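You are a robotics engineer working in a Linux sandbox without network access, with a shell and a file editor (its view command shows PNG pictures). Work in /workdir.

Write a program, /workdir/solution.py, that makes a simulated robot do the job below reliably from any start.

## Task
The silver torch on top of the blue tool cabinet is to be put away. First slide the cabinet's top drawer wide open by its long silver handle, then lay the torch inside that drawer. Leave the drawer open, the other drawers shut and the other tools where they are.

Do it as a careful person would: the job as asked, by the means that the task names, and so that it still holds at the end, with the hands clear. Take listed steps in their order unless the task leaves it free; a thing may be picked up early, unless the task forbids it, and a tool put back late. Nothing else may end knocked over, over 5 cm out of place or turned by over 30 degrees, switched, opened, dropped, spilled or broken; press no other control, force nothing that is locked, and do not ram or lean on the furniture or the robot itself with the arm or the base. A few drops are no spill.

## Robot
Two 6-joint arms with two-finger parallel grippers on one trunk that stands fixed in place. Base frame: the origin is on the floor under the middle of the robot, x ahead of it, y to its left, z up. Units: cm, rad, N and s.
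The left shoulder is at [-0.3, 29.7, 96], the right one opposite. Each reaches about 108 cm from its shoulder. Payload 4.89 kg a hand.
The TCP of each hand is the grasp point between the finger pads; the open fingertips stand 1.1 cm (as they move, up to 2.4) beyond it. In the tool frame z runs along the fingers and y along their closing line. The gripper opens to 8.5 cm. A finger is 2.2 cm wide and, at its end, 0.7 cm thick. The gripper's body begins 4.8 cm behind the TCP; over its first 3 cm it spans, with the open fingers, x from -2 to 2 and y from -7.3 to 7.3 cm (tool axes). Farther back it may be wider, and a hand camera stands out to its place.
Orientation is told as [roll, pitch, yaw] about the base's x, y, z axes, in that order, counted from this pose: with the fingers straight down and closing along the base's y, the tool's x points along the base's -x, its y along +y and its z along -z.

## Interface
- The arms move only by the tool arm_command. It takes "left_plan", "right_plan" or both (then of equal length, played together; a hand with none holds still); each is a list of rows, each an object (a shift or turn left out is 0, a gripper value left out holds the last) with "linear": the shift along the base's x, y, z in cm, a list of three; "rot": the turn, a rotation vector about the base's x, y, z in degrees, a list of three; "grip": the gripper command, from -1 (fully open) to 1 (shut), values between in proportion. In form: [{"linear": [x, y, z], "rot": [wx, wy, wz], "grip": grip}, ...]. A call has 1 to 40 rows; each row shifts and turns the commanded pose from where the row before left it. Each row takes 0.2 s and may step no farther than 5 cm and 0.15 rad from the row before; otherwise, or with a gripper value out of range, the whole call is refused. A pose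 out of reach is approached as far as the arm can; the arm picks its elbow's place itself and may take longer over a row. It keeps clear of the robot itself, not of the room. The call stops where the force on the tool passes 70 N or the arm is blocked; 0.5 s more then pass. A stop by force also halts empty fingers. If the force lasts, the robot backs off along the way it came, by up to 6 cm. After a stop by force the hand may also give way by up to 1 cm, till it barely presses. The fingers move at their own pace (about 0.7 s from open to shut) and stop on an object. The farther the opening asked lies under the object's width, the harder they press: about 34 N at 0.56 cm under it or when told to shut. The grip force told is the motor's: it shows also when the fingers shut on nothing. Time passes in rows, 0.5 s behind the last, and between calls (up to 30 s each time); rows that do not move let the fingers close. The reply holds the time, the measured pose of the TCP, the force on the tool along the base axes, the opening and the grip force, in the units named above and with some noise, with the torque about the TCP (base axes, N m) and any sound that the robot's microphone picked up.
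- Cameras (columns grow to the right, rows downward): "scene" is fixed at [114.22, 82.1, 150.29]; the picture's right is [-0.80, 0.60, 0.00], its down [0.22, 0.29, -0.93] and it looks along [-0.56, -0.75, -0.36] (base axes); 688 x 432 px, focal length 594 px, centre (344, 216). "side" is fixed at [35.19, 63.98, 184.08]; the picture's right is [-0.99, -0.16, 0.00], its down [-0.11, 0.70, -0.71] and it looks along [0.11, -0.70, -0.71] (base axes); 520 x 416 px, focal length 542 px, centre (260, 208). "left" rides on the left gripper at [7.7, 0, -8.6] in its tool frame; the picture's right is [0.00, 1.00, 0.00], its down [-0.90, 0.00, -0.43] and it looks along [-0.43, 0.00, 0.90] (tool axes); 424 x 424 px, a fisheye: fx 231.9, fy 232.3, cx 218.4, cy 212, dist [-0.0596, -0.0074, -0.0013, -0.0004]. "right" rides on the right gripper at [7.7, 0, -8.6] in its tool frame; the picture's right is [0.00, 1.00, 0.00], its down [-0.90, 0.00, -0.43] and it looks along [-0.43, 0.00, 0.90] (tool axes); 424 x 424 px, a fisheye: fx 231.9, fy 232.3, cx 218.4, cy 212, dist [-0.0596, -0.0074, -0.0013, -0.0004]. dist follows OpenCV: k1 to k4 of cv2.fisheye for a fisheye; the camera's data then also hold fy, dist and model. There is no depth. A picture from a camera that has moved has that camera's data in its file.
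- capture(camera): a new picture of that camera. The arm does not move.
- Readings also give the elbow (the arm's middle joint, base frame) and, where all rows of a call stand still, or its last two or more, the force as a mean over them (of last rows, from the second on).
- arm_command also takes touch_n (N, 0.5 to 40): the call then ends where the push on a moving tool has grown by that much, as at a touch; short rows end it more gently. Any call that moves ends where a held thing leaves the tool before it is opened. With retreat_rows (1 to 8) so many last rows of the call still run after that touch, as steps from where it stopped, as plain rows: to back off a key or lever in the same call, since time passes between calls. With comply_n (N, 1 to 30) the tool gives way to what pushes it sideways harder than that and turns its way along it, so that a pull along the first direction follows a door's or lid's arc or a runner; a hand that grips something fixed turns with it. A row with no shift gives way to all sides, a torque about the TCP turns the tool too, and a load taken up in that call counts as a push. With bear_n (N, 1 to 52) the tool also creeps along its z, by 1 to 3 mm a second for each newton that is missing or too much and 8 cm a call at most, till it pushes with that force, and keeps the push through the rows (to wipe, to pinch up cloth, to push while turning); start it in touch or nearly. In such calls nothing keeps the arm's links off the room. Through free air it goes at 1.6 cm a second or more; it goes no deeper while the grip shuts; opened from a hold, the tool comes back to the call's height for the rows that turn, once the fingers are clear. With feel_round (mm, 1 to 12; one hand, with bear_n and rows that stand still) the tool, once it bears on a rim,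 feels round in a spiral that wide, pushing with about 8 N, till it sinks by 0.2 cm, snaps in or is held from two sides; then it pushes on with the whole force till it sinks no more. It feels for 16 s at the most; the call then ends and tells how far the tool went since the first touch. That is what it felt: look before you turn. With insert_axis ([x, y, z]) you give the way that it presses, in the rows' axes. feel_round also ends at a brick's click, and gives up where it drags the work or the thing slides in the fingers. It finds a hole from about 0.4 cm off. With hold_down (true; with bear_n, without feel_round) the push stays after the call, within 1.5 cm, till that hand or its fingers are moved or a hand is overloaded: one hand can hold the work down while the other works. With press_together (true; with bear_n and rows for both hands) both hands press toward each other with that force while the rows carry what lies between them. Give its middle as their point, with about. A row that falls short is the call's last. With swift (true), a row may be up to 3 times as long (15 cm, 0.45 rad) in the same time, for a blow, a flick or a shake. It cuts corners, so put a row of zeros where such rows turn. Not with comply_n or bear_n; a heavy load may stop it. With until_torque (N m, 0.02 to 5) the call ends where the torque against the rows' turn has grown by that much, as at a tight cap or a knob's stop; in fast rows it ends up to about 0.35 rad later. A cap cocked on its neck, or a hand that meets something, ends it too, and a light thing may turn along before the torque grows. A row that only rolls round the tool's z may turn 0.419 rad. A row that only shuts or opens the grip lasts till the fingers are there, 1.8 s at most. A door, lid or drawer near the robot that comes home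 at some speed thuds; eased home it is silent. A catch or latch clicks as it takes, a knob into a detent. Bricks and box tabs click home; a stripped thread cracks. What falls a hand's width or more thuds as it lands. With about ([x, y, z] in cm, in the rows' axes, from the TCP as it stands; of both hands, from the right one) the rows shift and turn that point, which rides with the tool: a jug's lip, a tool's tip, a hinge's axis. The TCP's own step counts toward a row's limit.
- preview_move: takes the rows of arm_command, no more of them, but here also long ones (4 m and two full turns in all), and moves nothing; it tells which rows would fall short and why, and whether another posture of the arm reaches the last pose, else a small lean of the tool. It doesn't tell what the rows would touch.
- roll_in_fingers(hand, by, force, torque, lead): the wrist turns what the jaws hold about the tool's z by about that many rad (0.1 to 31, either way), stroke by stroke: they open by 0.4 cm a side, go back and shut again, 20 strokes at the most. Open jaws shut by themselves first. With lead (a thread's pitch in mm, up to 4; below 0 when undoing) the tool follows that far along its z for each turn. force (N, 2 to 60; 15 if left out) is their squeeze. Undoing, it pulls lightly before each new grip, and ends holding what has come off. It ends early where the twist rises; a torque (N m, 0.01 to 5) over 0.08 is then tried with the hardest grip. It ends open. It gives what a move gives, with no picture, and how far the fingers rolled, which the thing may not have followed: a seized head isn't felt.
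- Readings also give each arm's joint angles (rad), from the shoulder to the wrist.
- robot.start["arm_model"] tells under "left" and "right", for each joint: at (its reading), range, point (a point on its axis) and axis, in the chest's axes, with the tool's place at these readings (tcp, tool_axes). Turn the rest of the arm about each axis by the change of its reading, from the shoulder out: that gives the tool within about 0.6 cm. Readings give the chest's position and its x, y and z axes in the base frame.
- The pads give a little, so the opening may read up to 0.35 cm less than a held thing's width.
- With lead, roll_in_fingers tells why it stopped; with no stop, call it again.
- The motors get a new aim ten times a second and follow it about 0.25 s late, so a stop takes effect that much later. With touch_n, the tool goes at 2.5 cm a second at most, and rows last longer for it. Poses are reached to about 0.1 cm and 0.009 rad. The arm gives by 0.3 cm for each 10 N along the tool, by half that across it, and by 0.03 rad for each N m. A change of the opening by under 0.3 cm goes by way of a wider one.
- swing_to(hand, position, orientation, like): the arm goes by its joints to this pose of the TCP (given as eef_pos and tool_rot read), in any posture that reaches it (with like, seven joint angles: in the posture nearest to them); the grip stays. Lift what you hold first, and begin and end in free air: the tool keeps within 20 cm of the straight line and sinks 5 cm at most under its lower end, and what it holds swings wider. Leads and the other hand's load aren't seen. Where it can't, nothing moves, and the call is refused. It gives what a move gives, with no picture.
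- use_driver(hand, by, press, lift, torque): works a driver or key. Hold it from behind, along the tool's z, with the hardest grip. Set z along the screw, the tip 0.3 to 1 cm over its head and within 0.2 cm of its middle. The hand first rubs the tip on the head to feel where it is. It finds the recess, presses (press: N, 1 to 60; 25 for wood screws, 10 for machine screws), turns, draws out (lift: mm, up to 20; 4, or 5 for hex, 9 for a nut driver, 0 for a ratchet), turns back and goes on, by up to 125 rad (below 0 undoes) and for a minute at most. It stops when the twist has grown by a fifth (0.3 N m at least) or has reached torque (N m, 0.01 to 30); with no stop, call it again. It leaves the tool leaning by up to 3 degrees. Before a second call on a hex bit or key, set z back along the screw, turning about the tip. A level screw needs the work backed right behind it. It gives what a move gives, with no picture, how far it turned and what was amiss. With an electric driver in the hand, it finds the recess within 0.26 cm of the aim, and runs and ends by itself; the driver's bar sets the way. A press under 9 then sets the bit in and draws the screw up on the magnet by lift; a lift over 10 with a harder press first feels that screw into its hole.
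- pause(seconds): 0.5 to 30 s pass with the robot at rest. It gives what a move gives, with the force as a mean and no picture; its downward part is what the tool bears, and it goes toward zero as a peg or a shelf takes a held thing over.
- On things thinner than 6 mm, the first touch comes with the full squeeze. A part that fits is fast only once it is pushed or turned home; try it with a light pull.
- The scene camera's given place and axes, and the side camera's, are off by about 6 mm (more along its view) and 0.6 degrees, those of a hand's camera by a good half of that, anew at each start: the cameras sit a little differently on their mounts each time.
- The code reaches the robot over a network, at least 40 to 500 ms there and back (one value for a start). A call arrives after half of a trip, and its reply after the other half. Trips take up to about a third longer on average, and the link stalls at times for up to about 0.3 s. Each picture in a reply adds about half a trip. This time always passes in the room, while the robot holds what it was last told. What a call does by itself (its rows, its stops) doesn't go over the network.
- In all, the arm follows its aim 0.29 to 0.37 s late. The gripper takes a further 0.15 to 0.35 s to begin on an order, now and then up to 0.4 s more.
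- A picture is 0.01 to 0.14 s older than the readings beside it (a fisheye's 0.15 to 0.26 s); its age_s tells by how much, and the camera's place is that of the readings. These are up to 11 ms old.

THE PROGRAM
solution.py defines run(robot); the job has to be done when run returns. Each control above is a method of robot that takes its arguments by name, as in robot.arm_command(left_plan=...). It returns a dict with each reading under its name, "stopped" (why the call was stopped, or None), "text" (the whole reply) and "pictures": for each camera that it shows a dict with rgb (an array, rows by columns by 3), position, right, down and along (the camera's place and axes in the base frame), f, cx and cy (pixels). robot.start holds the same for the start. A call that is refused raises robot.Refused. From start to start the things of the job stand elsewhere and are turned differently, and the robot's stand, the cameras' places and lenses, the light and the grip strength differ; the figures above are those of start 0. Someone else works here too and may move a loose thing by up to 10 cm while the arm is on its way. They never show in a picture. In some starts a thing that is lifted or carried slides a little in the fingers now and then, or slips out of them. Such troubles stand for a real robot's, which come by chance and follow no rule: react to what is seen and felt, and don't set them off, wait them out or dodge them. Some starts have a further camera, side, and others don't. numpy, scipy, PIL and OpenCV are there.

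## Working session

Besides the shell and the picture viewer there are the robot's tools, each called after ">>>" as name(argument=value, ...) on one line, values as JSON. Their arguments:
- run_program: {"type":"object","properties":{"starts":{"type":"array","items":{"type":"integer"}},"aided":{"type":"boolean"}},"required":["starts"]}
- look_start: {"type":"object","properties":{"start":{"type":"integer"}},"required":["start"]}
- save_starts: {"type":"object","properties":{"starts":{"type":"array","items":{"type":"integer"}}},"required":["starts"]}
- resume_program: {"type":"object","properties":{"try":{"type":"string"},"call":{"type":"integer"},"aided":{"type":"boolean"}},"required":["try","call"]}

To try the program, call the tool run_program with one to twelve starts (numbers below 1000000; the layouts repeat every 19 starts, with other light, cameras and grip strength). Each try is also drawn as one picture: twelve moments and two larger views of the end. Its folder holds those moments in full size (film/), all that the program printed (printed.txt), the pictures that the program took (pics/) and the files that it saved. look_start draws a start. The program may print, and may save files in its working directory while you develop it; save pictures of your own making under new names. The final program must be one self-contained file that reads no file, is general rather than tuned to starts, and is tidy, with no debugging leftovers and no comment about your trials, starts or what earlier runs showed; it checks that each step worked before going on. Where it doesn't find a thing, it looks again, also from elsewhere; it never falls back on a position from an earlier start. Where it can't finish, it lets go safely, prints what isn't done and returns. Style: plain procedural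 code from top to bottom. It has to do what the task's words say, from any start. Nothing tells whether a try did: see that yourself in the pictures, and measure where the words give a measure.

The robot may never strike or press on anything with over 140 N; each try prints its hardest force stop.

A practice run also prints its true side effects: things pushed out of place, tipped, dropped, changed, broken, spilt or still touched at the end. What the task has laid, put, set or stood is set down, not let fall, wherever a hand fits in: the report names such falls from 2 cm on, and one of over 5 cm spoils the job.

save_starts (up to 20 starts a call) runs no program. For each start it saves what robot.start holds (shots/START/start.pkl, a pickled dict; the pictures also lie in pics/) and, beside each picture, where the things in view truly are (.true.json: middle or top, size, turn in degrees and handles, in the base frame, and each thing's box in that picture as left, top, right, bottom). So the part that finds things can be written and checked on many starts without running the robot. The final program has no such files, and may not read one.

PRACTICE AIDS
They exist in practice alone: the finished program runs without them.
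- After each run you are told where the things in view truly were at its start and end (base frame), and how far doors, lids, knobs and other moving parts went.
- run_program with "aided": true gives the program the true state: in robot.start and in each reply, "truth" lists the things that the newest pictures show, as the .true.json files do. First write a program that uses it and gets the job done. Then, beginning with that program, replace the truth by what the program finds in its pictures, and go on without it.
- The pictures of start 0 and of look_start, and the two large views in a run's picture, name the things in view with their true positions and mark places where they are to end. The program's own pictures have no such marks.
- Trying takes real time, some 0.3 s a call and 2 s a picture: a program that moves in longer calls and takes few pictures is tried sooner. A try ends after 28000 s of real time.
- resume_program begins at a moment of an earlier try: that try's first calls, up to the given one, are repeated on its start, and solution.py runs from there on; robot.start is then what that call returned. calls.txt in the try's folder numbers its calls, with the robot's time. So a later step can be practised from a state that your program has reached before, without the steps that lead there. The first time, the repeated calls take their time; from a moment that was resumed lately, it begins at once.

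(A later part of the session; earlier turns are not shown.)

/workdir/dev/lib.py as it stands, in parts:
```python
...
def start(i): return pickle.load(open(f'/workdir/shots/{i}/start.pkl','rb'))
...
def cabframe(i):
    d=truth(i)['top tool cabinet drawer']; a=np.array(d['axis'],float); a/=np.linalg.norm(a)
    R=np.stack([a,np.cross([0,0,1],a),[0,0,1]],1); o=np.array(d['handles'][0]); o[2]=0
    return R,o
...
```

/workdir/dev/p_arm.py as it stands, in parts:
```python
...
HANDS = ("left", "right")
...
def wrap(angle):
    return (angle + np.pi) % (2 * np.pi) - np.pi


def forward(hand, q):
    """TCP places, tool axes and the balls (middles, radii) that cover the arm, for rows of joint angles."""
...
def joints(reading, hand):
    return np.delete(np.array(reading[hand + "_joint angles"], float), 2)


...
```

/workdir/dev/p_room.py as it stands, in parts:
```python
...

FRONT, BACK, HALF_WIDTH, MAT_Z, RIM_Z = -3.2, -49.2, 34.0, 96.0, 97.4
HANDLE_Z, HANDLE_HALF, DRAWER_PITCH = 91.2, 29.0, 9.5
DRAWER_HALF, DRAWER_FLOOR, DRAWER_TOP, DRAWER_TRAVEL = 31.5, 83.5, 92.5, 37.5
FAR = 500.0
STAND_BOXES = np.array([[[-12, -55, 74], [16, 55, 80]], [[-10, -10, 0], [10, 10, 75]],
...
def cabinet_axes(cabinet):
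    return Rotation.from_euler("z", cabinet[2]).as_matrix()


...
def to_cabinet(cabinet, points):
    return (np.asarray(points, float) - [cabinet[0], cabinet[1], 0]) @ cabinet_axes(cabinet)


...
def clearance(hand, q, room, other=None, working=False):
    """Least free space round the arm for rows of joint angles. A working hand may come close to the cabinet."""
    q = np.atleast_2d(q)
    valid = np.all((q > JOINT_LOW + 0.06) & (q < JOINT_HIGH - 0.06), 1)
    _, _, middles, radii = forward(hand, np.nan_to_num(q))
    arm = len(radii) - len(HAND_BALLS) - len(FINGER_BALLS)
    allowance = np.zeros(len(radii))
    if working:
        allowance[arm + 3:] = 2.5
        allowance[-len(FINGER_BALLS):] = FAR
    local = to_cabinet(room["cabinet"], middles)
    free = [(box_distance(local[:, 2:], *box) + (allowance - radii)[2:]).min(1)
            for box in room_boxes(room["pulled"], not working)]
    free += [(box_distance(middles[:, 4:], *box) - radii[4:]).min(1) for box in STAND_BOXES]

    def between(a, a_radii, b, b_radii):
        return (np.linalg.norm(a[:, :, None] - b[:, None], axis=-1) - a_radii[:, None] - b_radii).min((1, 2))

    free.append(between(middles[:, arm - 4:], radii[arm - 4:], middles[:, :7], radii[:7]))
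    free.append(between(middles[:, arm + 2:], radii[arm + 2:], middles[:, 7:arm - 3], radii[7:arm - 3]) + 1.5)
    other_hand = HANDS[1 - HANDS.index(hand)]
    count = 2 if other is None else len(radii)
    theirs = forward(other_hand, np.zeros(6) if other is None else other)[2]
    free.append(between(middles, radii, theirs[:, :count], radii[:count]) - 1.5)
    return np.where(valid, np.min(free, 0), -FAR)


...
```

```bash
cd /workdir/dev; cat > p_see.py <<'E'
# ---------------------------------------------------------------- cameras


def project(picture, points):
    """Pixel places of points in the base frame, and whether they lie in the picture."""
    offset = np.asarray(points, float) - picture["position"]
    x, y, z = offset @ picture["right"], offset @ picture["down"], offset @ picture["along"]
    if picture.get("model") == "fisheye":
        off_axis = np.hypot(x, y) + 1e-9
        angle = np.minimum(np.arctan2(off_axis, z), 1.5)
        scale = angle * np.polyval([*picture["dist"][::-1], 1], angle ** 2) / off_axis
    else:
        scale = 1 / np.maximum(z, 1e-3)
    u = picture["cx"] - 0.5 + picture["f"] * x * scale
    v = picture["cy"] - 0.5 + picture.get("fy", picture["f"]) * y * scale
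    height, width = picture["rgb"].shape[:2]
    return u, v, (z > 0) & (u >= 0) & (v >= 0) & (u <= width - 1) & (v <= height - 1)


def sample(picture, image, points):
    """The image's values at a 2-D array of points in the base frame; zero outside the picture."""
    u, v, inside = project(picture, points)
    u, v = np.where(inside, u, -9).astype(np.float32), np.where(inside, v, -9).astype(np.float32)
    return cv2.remap(image.astype(np.float32), u, v, cv2.INTER_LINEAR)


def make_view(reading, camera):
    """A picture with each pixel's ray, its colour classes, and whether it shows the room and not the robot."""
    view = dict(reading["pictures"][camera])
    rgb = cv2.GaussianBlur(np.asarray(view["rgb"], np.float32), (0, 0), 0.7)
    rows, columns = np.indices(rgb.shape[:2])
    a, b = (columns + 0.5 - view["cx"]) / view["f"], (rows + 0.5 - view["cy"]) / view.get("fy", view["f"])
    radius = np.hypot(a, b) + 1e-9
    usable = np.ones(radius.shape, bool)
    if view.get("model") == "fisheye":
        angles = np.linspace(0, 1.4, 200)
        angle = np.interp(radius, angles * np.polyval([*view["dist"][::-1], 1], angles ** 2), angles)
        usable = (radius < 0.92) | (cv2.erode(rgb.max(2), np.ones((7, 7))) > 30)
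    else:
        angle = np.arctan(radius)
    rays = np.stack([np.sin(angle) * a / radius, np.sin(angle) * b / radius, np.cos(angle)], -1)
    rays = rays @ np.array([view["right"], view["down"], view["along"]])
    for hand in HANDS:
        _, _, middles, radii = forward(hand, joints(reading, hand))
        if hand == camera:
            finger = np.abs(a) - reading[hand + "_opening"] / 8.5 * 0.29
            usable &= ~((b > 0.54) | (finger > -0.02) & ((b > 0.27) | (b > 0.06) & (finger < 0.19)))
        for middle, size in zip(middles[0] - view["position"], radii):
            distance = np.linalg.norm(middle)
            if distance > 20:
                usable &= rays @ middle < np.sqrt(distance ** 2 - size ** 2)
    usual = np.median(rgb[usable], 0)
    red, green, blue = np.moveaxis(rgb, -1, 0)
    cast = np.clip((usual[2] - usual[0]) / (usual[2] + usual[0]), 0.0, 0.2)
    blueness = np.minimum((blue - red) / (blue + red + 12) - 0.6 * cast, 2 * (blue - green) / (blue + green + 12))
    blue_share = np.clip((blueness - 0.16) / 0.16, 0, 1)
    dark_share = np.clip((95 - rgb.mean(2)) / 30, 0, 1) * (1 - blue_share)
    view.update(rgb=rgb, rays=rays, usable=usable,
                classes=np.stack([blue_share, dark_share, 1 - blue_share - dark_share], -1))
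    return view


def look(robot, camera):
    return make_view(robot.capture(camera=camera), camera)


# ---------------------------------------------------------------- finding the cabinet

NOTHING, PAINT, MAT, METAL = range(4)
# How strongly a blue, a dark and a light pixel speak for each kind of surface.
EVIDENCE = np.array([[0, 0, 0], [2, -1, -2], [-1, 1, -2], [-1.5, -0.5, 0.5]], np.float32)


def cabinet_parts(pulled):
    """The cabinet as boxes (kind, low corner, high corner), with its top drawer pulled out so far."""
    w, rim = HALF_WIDTH, RIM_WIDTH
    parts = [(PAINT, (BACK, -w, 12), (FRONT, w, MAT_Z - 0.1)),
             (MAT, (BACK + rim, rim - w, MAT_Z - 1), (FRONT - rim, w - rim, MAT_Z)),
             (PAINT, (BACK, -w, MAT_Z - 1), (BACK + rim, w, RIM_Z)),
             (PAINT, (FRONT - rim, -w, MAT_Z - 1), (FRONT, w, RIM_Z)),
             (PAINT, (BACK, -w, MAT_Z - 1), (FRONT, rim - w, RIM_Z)),
             (PAINT, (BACK, w - rim, MAT_Z - 1), (FRONT, w, RIM_Z))]
    for number in range(5):
        out, z = pulled * (number == 0), HANDLE_Z - number * DRAWER_PITCH
        parts += [(METAL, (FRONT + out, -HANDLE_HALF, z + 0.9), (out, HANDLE_HALF, z + 1.2)),
                  (METAL, (out - 0.3, -HANDLE_HALF, z - 1.2), (out, HANDLE_HALF, z + 1.2))]
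    if pulled > 2:
        face, w = FRONT + pulled, DRAWER_HALF
        parts += [(PAINT, (face - PANEL, -w, DRAWER_FLOOR - 1), (face, w, DRAWER_TOP)),
                  (MAT, (FRONT, 1 - w, DRAWER_FLOOR - 1), (face - PANEL, w - 1, DRAWER_TOP - 1.5))]
    return parts


def pixel_set(view, count):
    """About so many usable pixels of a view: the camera's place, their rays, and their evidence for each kind."""
    chosen = np.flatnonzero(view["usable"])
    chosen = np.random.default_rng(0).permutation(chosen)[:count]
    return view["position"], view["rays"].reshape(-1, 3)[chosen], view["classes"].reshape(-1, 3)[chosen] @ EVIDENCE.T


def surface_kinds(room, position, rays):
    """The kind of the cabinet's surface that each ray meets first."""
    origin = to_cabinet(room["cabinet"], position).astype(np.float32)
    slowness = (1 / (rays @ cabinet_axes(room["cabinet"]) + 1e-9)).T.astype(np.float32, order="C")
    nearest, kinds = np.full(len(rays), np.inf, np.float32), np.full(len(rays), NOTHING)
    for kind, low, high in cabinet_parts(room["pulled"]):
        a, b = ((np.float32(corner) - origin)[:, None] * slowness for corner in (low, high))
        enter, leave = np.minimum(a, b).max(0), np.maximum(a, b).min(0)
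        hit = (enter < leave) & (enter > 0) & (enter < nearest)
        nearest[hit], kinds[hit] = enter[hit], kind
    return kinds


def agreement(room, pixel_sets):
    """How well the pixels bear out the cabinet, and the most that they could."""
    found = most = 0.0
    for position, rays, evidence in pixel_sets:
        kinds = surface_kinds(room, position, rays)
        found += evidence[np.arange(len(kinds)), kinds].sum()
        most += EVIDENCE.max(1)[kinds].sum()
    return float(found), float(most)


def fit_cabinet(cabinet, pixel_sets, reach, rounds):
    """Shift and turn the shut cabinet, by steps that begin at reach (cm), to where it agrees best."""
    scale = np.array([1, 1, 0.025])
    result = minimize(lambda p: -agreement({"cabinet": p * scale, "pulled": 0}, pixel_sets)[0], cabinet / scale,
                      method="Nelder-Mead",
                      options={"initial_simplex": cabinet / scale + reach * np.vstack([np.zeros(3), np.eye(3)]),
                               "maxfev": rounds, "xatol": 0.03, "fatol": np.inf})
    return result.x * scale, -result.fun


def cabinet_guesses(views):
    """Places where a dark rectangle with a blue rim lies at the height of the cabinet's top."""
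    x, y = np.meshgrid(np.arange(-40.0, 170), np.arange(-150.0, 150))
    plane = np.stack([x, y, 0 * x + RIM_Z], -1)
    inside = rim = 0
    for view in views:
        classes = view["classes"] * view["usable"][..., None]
        inside = inside + sample(view, classes @ EVIDENCE[MAT], plane)
        rim = rim + sample(view, cv2.dilate(classes[..., 0], np.ones((5, 5))), plane)
    u, v = np.meshgrid(np.arange(-45, 46), np.arange(-45, 46))
    half_depth, guesses = (FRONT - BACK) / 2, []
    for turn in np.radians(np.arange(0, 180, 5)):
        c, s = np.cos(turn), np.sin(turn)
        outside = np.maximum(np.abs(u * c + v * s) - half_depth, np.abs(v * c - u * s) - HALF_WIDTH)
        score = sum(cv2.filter2D(image, -1, shape.astype(np.float32), borderType=cv2.BORDER_CONSTANT)
                    for image, shape in ((inside, outside < -2), (rim, 4 * (np.abs(outside + 0.5) < 1.5))))
        best = np.unravel_index(score.argmax(), score.shape)
        guesses.append((score[best], x[best], y[best], turn))
    out = half_depth - FRONT
    return [np.array([x + out * np.cos(turn + flip), y + out * np.sin(turn + flip), turn + flip])
            for _, x, y, turn in guesses for flip in (0, np.pi)]


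def locate_cabinet(views):
    """The cabinet's place, or None if nothing in the views looks like it."""
    few = [pixel_set(view, 3000) for view in views]
    guesses = sorted(cabinet_guesses(views), key=lambda c: -agreement({"cabinet": c, "pulled": 0}, few)[0])
    cabinet, _ = max((fit_cabinet(guess, few, 3, 70) for guess in guesses[:6]), key=lambda fit: fit[1])
    many = [pixel_set(view, 30000) for view in views]
    cabinet, _ = fit_cabinet(cabinet, many, 1, 80)
    found, most = agreement({"cabinet": cabinet, "pulled": 0}, many)
    return cabinet if found > max(0.45 * most, 3000) else None

E
python3 - <<'E'
s=open('/workdir/dev/p_room.py').read()
s=s.replace("""FRONT, BACK, HALF_WIDTH, MAT_Z, RIM_Z = -3.2, -49.2, 34.0, 96.0, 97.4
HANDLE_Z, HANDLE_HALF, DRAWER_PITCH = 91.2, 29.0, 9.5
DRAWER_HALF, DRAWER_FLOOR, DRAWER_TOP, DRAWER_TRAVEL = 31.5, 83.5, 92.5, 37.5""","""FRONT, BACK, HALF_WIDTH, MAT_Z, RIM_Z, RIM_WIDTH = -3.3, -49.3, 34.0, 96.0, 97.4, 0.7
HANDLE_Z, HANDLE_HALF, DRAWER_PITCH, PANEL = 91.65, 29.0, 9.5, 1.8
DRAWER_HALF, DRAWER_FLOOR, DRAWER_TOP, DRAWER_TRAVEL = 31.5, 85.2, 93.0, 37.5""").replace("JOINT_LOW + 0.06","JOINT_LOW + 0.12").replace("JOINT_HIGH - 0.06","JOINT_HIGH - 0.12")
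open('/workdir/dev/p_room.py','w').write(s)
E
cat >> lib.py <<'E'
import os,time
ALL=sorted(int(d) for d in os.listdir('/workdir/shots'))
def truecab(i):
    R,o=cabframe(i); return np.array([o[0],o[1],np.arctan2(R[1,0],R[0,0])])
def parts(*names): return '\n'.join(open(f'/workdir/dev/p_{n}.py').read() for n in names)
E
cat > t3.py <<'E'
from lib import *
exec(parts('head','arm','room','see'))
import sys
for i in ALL:
    s=start(i);t=time.time()
    V={c:make_view(s,c) for c in s['pictures']}
    tc=truecab(i); out=[]
    for cams in (('scene','left','right'),):
        vs=[V[c] for c in cams]
        c=locate_cabinet(vs)
        if c is None: out.append(None); continue
        f,m=agreement(dict(cabinet=c,pulled=0),[pixel_set(v,30000) for v in vs])
        out.append((to_cabinet(tc,[c[0],c[1],0])[:2].round(1),np.degrees(wrap(c[2]-tc[2])).round(1),round(f),round(f/m,2)))
    print(i,i%19,tc.round(1),out,round(time.time()-t,1))
im=Image.new('RGB',(424*4,424*2))
for k,i in enumerate((0,15,17,14)):
    s=start(i);v=make_view(s,'left' if k>1 else 'right')
    c=(v['classes']@np.array([[0,0,255],[40,40,40],[220,220,220]])); c[~v['usable']]=v['rgb'][~v['usable']]*[2,1,1]+[60,0,0]
    im.paste(Image.fromarray(np.clip(c,0,255).astype('u1')),(424*k,0))
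    kd=surface_kinds(dict(cabinet=truecab(i),pulled=0),v['position'],v['rays'].reshape(-1,3)).reshape(424,424)
    a=v['rgb'].copy(); a[(kd!=np.roll(kd,1,0))|(kd!=np.roll(kd,1,1))]=[255,255,0]
    im.paste(Image.fromarray(a.astype('u1')),(424*k,424))
im.save('z.png')
E
python3 t3.py | sed 's/np.float64//g; s/array//g'
```

```text
0 0 [70.6 -6.9  2.4] [(([0.4, 0.2]), (0.8), 10983, 0.5)] 4.6
1 1 [70.6 -6.9  2.4] [(([ 0.3, -0.2]), (0.3), 13629, 0.61)] 6.1
2 2 [74.1 -3.4  2.4] [None] 3.9
3 3 [70.6 -6.9  2.4] [None] 5.1
4 4 [74.1 -3.4  2.4] [(([0.5, 0.1]), (0.8), 9889, 0.45)] 4.3
5 5 [77.6  0.2  2.4] [(([-0.4, -0.8]), (-0.3), 9879, 0.45)] 4.3
6 6 [70.6 -6.9  2.4] [(([-0.1,  0. ]), (0.1), 10971, 0.46)] 4.6
7 7 [77.6 -6.9  2.4] [(([-0.4, -0.4]), (-0.1), 9732, 0.48)] 4.0
8 8 [74.1 -3.4  2.4] [(([ 0.1, -0.6]), (0.6), 10981, 0.46)] 3.7
9 9 [74.1 -3.4  2.4] [(([0. , 0.2]), (-0.3), 10514, 0.49)] 3.3
10 10 [54.8 55.   3.1] [None] 3.6
11 11 [67.  -3.4  2.4] [(([-0.6, -0.2]), (-0.4), 14039, 0.61)] 3.6
12 12 [ 55.  -54.8   1.6] [(([ 0.3, -0.3]), (0.9), 15207, 0.55)] 4.4
13 13 [74.1 -3.4  2.4] [(([-0.4, -0.2]), (-0.5), 12471, 0.54)] 3.4
14 14 [59.8 55.   3.1] [None] 3.5
15 15 [67.  -3.4  2.4] [(([-0. ,  0.4]), (0.4), 12792, 0.52)] 5.3
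16 16 [74.1 -3.4  2.4] [(([-0.1, -0. ]), (-0.4), 13731, 0.49)] 4.1
17 17 [75.   9.8 -1.6] [None] 4.2
18 18 [59.8 50.   3.1] [None] 3.8
19 0 [70.6 -6.9  2.4] [(([-0.1,  0.3]), (0.1), 11503, 0.49)] 3.6
20 1 [70.6 -6.9  2.4] [(([ 0.2, -0.2]), (0.8), 10588, 0.46)] 3.5
21 2 [74.1 -3.4  2.4] [(([-0.4, -0. ]), (-0.3), 12805, 0.54)] 3.3
22 3 [70.6 -6.9  2.4] [None] 3.4
23 4 [74.1 -3.4  2.4] [(([ 0. , -0.4]), (-0.2), 11782, 0.54)] 3.8
24 5 [77.6  0.1  2.4] [None] 4.2
25 6 [70.6 -6.9  2.4] [(([-0.3, -0.2]), (-0.1), 15238, 0.5)] 3.5
26 7 [77.6 -6.9  2.4] [(([-0.3,  0.2]), (-0.1), 9665, 0.51)] 3.3
27 8 [74.1 -3.4  2.4] [(([ 0.2, -0.5]), (0.4), 13723, 0.54)] 3.4
28 9 [74.1 -3.4  2.4] [None] 3.3
29 10 [54.8 55.   3.1] [None] 3.4
30 11 [67.  -3.4  2.4] [(([-0.3,  0. ]), (0.1), 13951, 0.49)] 3.5
31 12 [ 55.  -54.8   1.6] [(([-0.6, -0.1]), (-0.3), 16624, 0.48)] 4.1
32 13 [74.1 -3.4  2.4] [None] 3.8
33 14 [59.8 55.   3.1] [(([0.2, 0.4]), (0.0), 12815, 0.46)] 3.7
34 15 [67.  -3.4  2.4] [(([-0.5,  0.2]), (-0.5), 13395, 0.51)] 4.0
35 16 [74.1 -3.4  2.4] [(([ 0.1, -0.7]), (0.4), 11626, 0.48)] 3.8
36 17 [75.   9.8 -1.6] [(([-0.3, -0.1]), (0.2), 20957, 0.6)] 3.9
37 18 [59.8 50.   3.1] [None] 3.7
38 0 [70.6 -6.9  2.4] [(([ 0.1, -0.1]), (0.3), 10424, 0.49)] 3.8
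1010 3 [70.6 -6.9  2.4] [(([ 0.2, -0.5]), (-0.2), 13633, 0.6)] 4.2
1012 5 [77.6  0.1  2.4] [None] 4.0
1014 7 [77.6 -6.9  2.4] [(([0.1, 0.1]), (0.2), 10941, 0.46)] 3.8
1017 10 [54.8 55.   3.1] [None] 3.9
1019 12 [ 55.  -54.8   1.6] [None] 3.7
1021 14 [59.8 55.   3.1] [None] 3.7
1024 17 [75.   9.8 -1.6] [(([0.8, 0.3]), (-0.8), 16917, 0.51)] 4.2
1025 18 [59.8 50.   3.1] [None] 3.9
5000 3 [70.6 -6.9  2.4] [(([-0.5, -0.2]), (-0.1), 13285, 0.53)] 3.2
5007 10 [54.8 55.   3.1] [None] 3.4
5009 12 [ 55.  -54.8   1.6] [(([-0.2, -0.4]), (-0.0), 17433, 0.62)] 3.5
5011 14 [59.8 55.   3.1] [None] 3.2
5014 17 [75.   9.8 -1.6] [None] 3.7
5015 18 [59.8 50.   3.1] [None] 3.2
70001 5 [77.6  0.1  2.4] [None] 3.5
70002 6 [70.6 -6.9  2.4] [(([ 0.3, -0.2]), (0.1), 14290, 0.61)] 3.2
70005 9 [74.1 -3.4  2.4] [None] 3.2
70006 10 [54.8 55.   3.1] [None] 3.3
70007 11 [67.  -3.4  2.4] [(([-0.8, -0.5]), (-0.3), 13446, 0.55)] 3.3
70013 17 [75.   9.8 -1.6] [(([-1.8,  0.9]), (1.5), 18557, 0.55)] 3.4
```

View /workdir/dev/z.png

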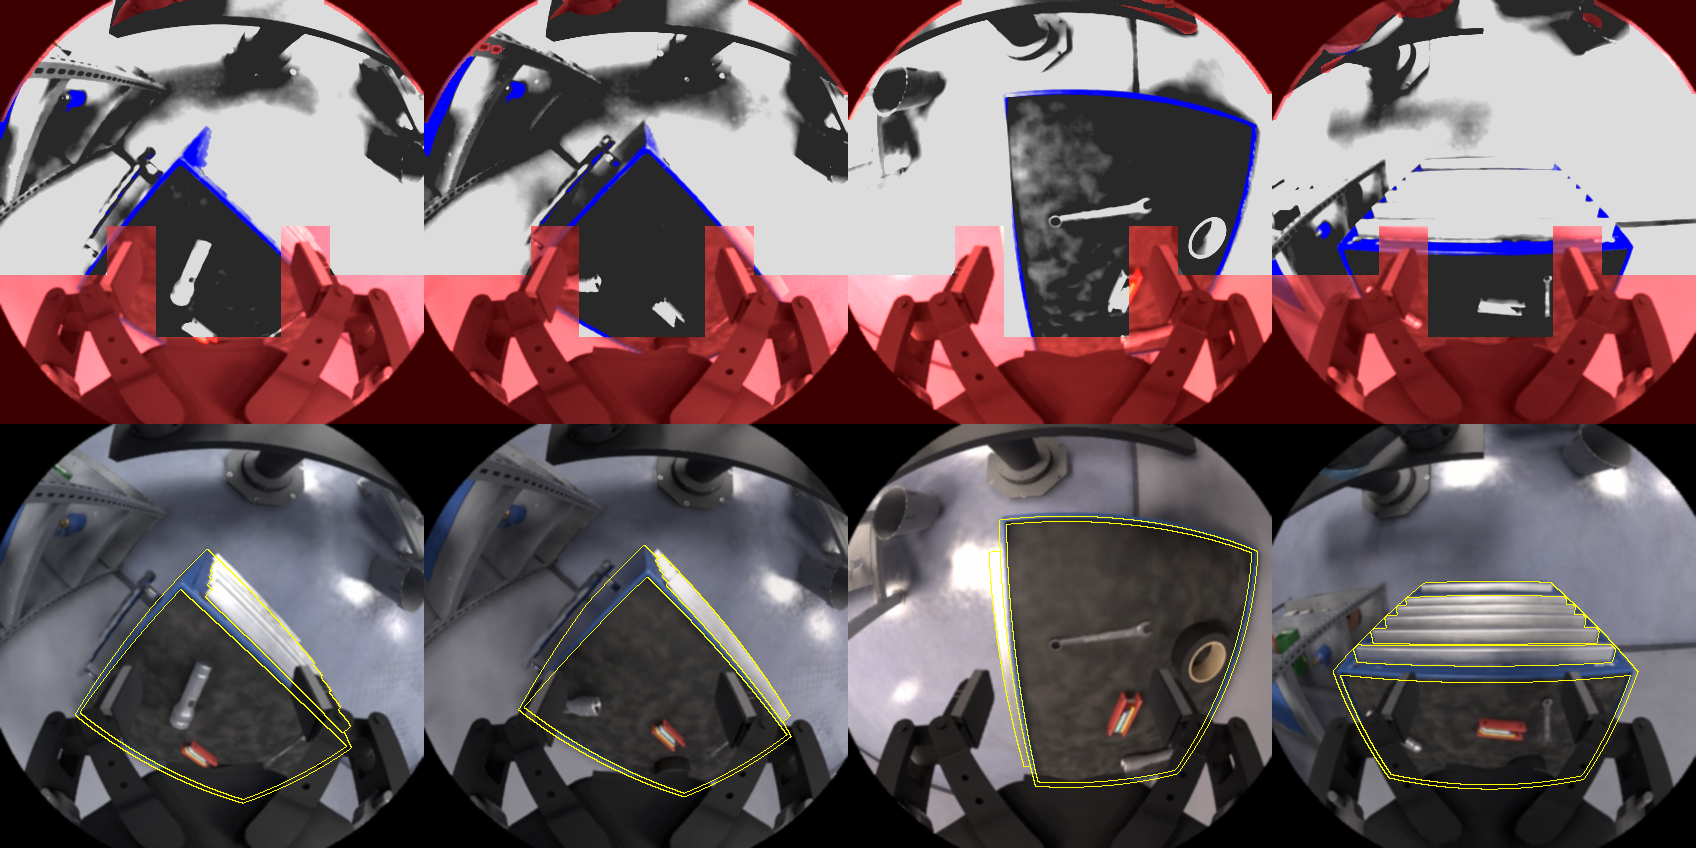

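```bash
cd /workdir/dev; python3 - <<'E'
s=open('p_see.py').read()
s=s.replace("""    for number in range(5):
        out, z = pulled * (number == 0), HANDLE_Z - number * DRAWER_PITCH
""","""    for z in HANDLE_HEIGHTS:
        out = pulled * (z == HANDLE_Z)
""").replace("(BACK, -w, 12)","(BACK, -w, BOTTOM)")
open('p_see.py','w').write(s)
s=open('p_room.py').read()
s=s.replace("FAR = 500.0","BOTTOM = 12.0\nHANDLE_HEIGHTS = (HANDLE_Z, 82.15, 72.65, 63.15, 50.0, 30.0)\nFAR = 500.0")
open('p_room.py','w').write(s)
E
cat > t4.py <<'E'
from lib import *
exec(parts('head','arm','room','see'))
D=[]
for i in ALL:
    s=start(i); D.append((dict(cabinet=truecab(i),pulled=0),[pixel_set(make_view(s,c),9000) for c in s['pictures']]))
def tot(): return sum(agreement(r,p)[0] for r,p in D)
g=globals()
def scan(name,vals):
    res=[]
    for v in vals:
        if isinstance(name,int): h=list(HANDLE_HEIGHTS);h[name]=v;g['HANDLE_HEIGHTS']=h
        else: g[name]=v
        res.append(tot())
    v=vals[int(np.argmax(res))]
    if isinstance(name,int): h=list(HANDLE_HEIGHTS);h[name]=v;g['HANDLE_HEIGHTS']=h
    else: g[name]=v
    print(name,round(v,2),np.round(np.array(res)-max(res)).astype(int),flush=True)
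scan(5,np.arange(22,46,2.));scan(4,np.arange(46,58,1.));scan(5,HANDLE_HEIGHTS[5]+np.arange(-1.5,2,.5))
scan('BOTTOM',np.arange(8,30,2.))
for k in (1,2,3,4): scan(k,HANDLE_HEIGHTS[k]+np.arange(-1,1.1,.25))
for n in ('FRONT','BACK','HALF_WIDTH','RIM_Z','RIM_WIDTH','HANDLE_HALF'): scan(n,g[n]+np.arange(-.6,.7,.2))
E
python3 t4.py
```

```text
5 34.0 [-21114 -20027 -16710 -12043  -6524  -1612      0  -3177 -10619 -18838
 -25034 -27984]
4 54.0 [-37632 -34266 -29485 -24145 -18090 -12003  -6031  -1778      0  -1341
  -5494 -10497]
5 33.5 [-1002  -364     0   -20  -260  -778 -1772]
BOTTOM 16.0 [-6057 -3927 -1970  -463     0  -422 -1280 -1829 -1820 -1774 -1678]
1 82.4 [-7509 -4865 -2625  -899  -161     0  -943 -2501 -5075]
2 72.9 [-5110 -3247 -1791  -755  -158     0  -454 -1621 -3044]
3 63.65 [-3805 -2518 -1491  -818  -284   -37     0  -346  -947]
4 54.25 [-2081 -1278  -679  -345   -90     0  -148  -519 -1162]
FRONT -3.7 [  -775      0  -1554  -6448 -14975 -25282 -38265]
BACK -48.9 [-2844 -1878 -1059  -431  -108     0   -45]
HALF_WIDTH 33.8 [-1321  -218     0 -1044 -3252 -6332 -9904]
RIM_Z 96.8 [     0   -304  -1528  -3523  -6252  -9583 -13429]
RIM_WIDTH 0.7 [-8046 -3460  -732     0 -1406 -4107 -7969]
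HANDLE_HALF 29.4 [-4665 -3205 -1963  -923  -247     0  -349]
```

```bash
cd /workdir/dev; python3 - <<'E'
s=open('p_room.py').read()
s=s.replace("-3.3, -49.3, 34.0, 96.0, 97.4, 0.7","-3.5, -49.1, 33.9, 96.0, 97.1, 0.7").replace("91.65, 29.0, 9.5, 1.8","91.65, 29.3, 9.4, 1.6")
s=s.replace("BOTTOM = 12.0\nHANDLE_HEIGHTS = (HANDLE_Z, 82.15, 72.65, 63.15, 50.0, 30.0)","BOTTOM = 16.0\nHANDLE_HEIGHTS = (HANDLE_Z, 82.3, 72.9, 63.5, 54.2, 33.7)")
open('p_room.py','w').write(s)
E
cat > t3.py <<'E'
from lib import *
exec(parts('head','arm','room','see'))
from multiprocessing import Pool
def one(i):
    s=start(i)
    V={c:make_view(s,c) for c in s['pictures']}
    tc=truecab(i); vs=[V[c] for c in ('scene','left','right')]
    few = [pixel_set(view, 3000) for view in vs]
    guesses = sorted(cabinet_guesses(vs), key=lambda c: -agreement({"cabinet": c, "pulled": 0}, few)[0])
    fits=[fit_cabinet(guess, few, 3, 70) for guess in guesses[:6]]
    err=lambda c:np.r_[to_cabinet(tc,[c[0],c[1],0])[:2],np.degrees(wrap(c[2]-tc[2]))]
    many=[pixel_set(v,30000) for v in vs]
    wrong=[fit_cabinet(g,few,3,70)[0] for g in [g for g in guesses if abs(err(g)[2])>30][:3]]
    w=max(np.divide(*agreement(dict(cabinet=c,pulled=0),many)) for c in wrong)
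    c=fit_cabinet(max(fits,key=lambda f:f[1])[0],many,1,80)[0]
    f,m=agreement(dict(cabinet=c,pulled=0),many)
    return np.r_[i,err(c),f,f/m,w,sum(abs(err(f[0])).max()<4 for f in fits)]
A=np.array(Pool(2).map(one,ALL)); np.set_printoptions(precision=2,suppress=True,linewidth=150)
print('mean',A.mean(0));print('std',A.std(0));print('min',A.min(0));print('max',A.max(0))
print(A[np.argsort(-np.abs(A[:,1:4]).max(1))[:5]])
E
OMP_NUM_THREADS=1 python3 t3.py
```

```text
mean [ 7779.2      0.13    -0.08     0.2  13623.81     0.56     0.2      5.78]
std [20989.58     0.62     0.47     0.66  2440.91     0.07     0.26     0.49]
min [    0.      -2.09    -2.09    -1.37 10012.41     0.41    -0.31     4.  ]
max [70013.       1.4      1.36     3.04 22533.57     0.7      0.65     6.  ]
[[   17.      -2.09     0.24     3.04 15366.27     0.44     0.15     6.  ]
 [   10.      -1.06    -2.09    -1.37 11758.06     0.45    -0.09     6.  ]
 [   14.       1.4     -0.82     1.91 10012.41     0.41    -0.31     6.  ]
 [70013.      -1.52     0.75     1.12 19481.54     0.6      0.3      4.  ]
 [ 5011.       1.24     1.36     0.82 13065.04     0.49     0.47     6.  ]]
```

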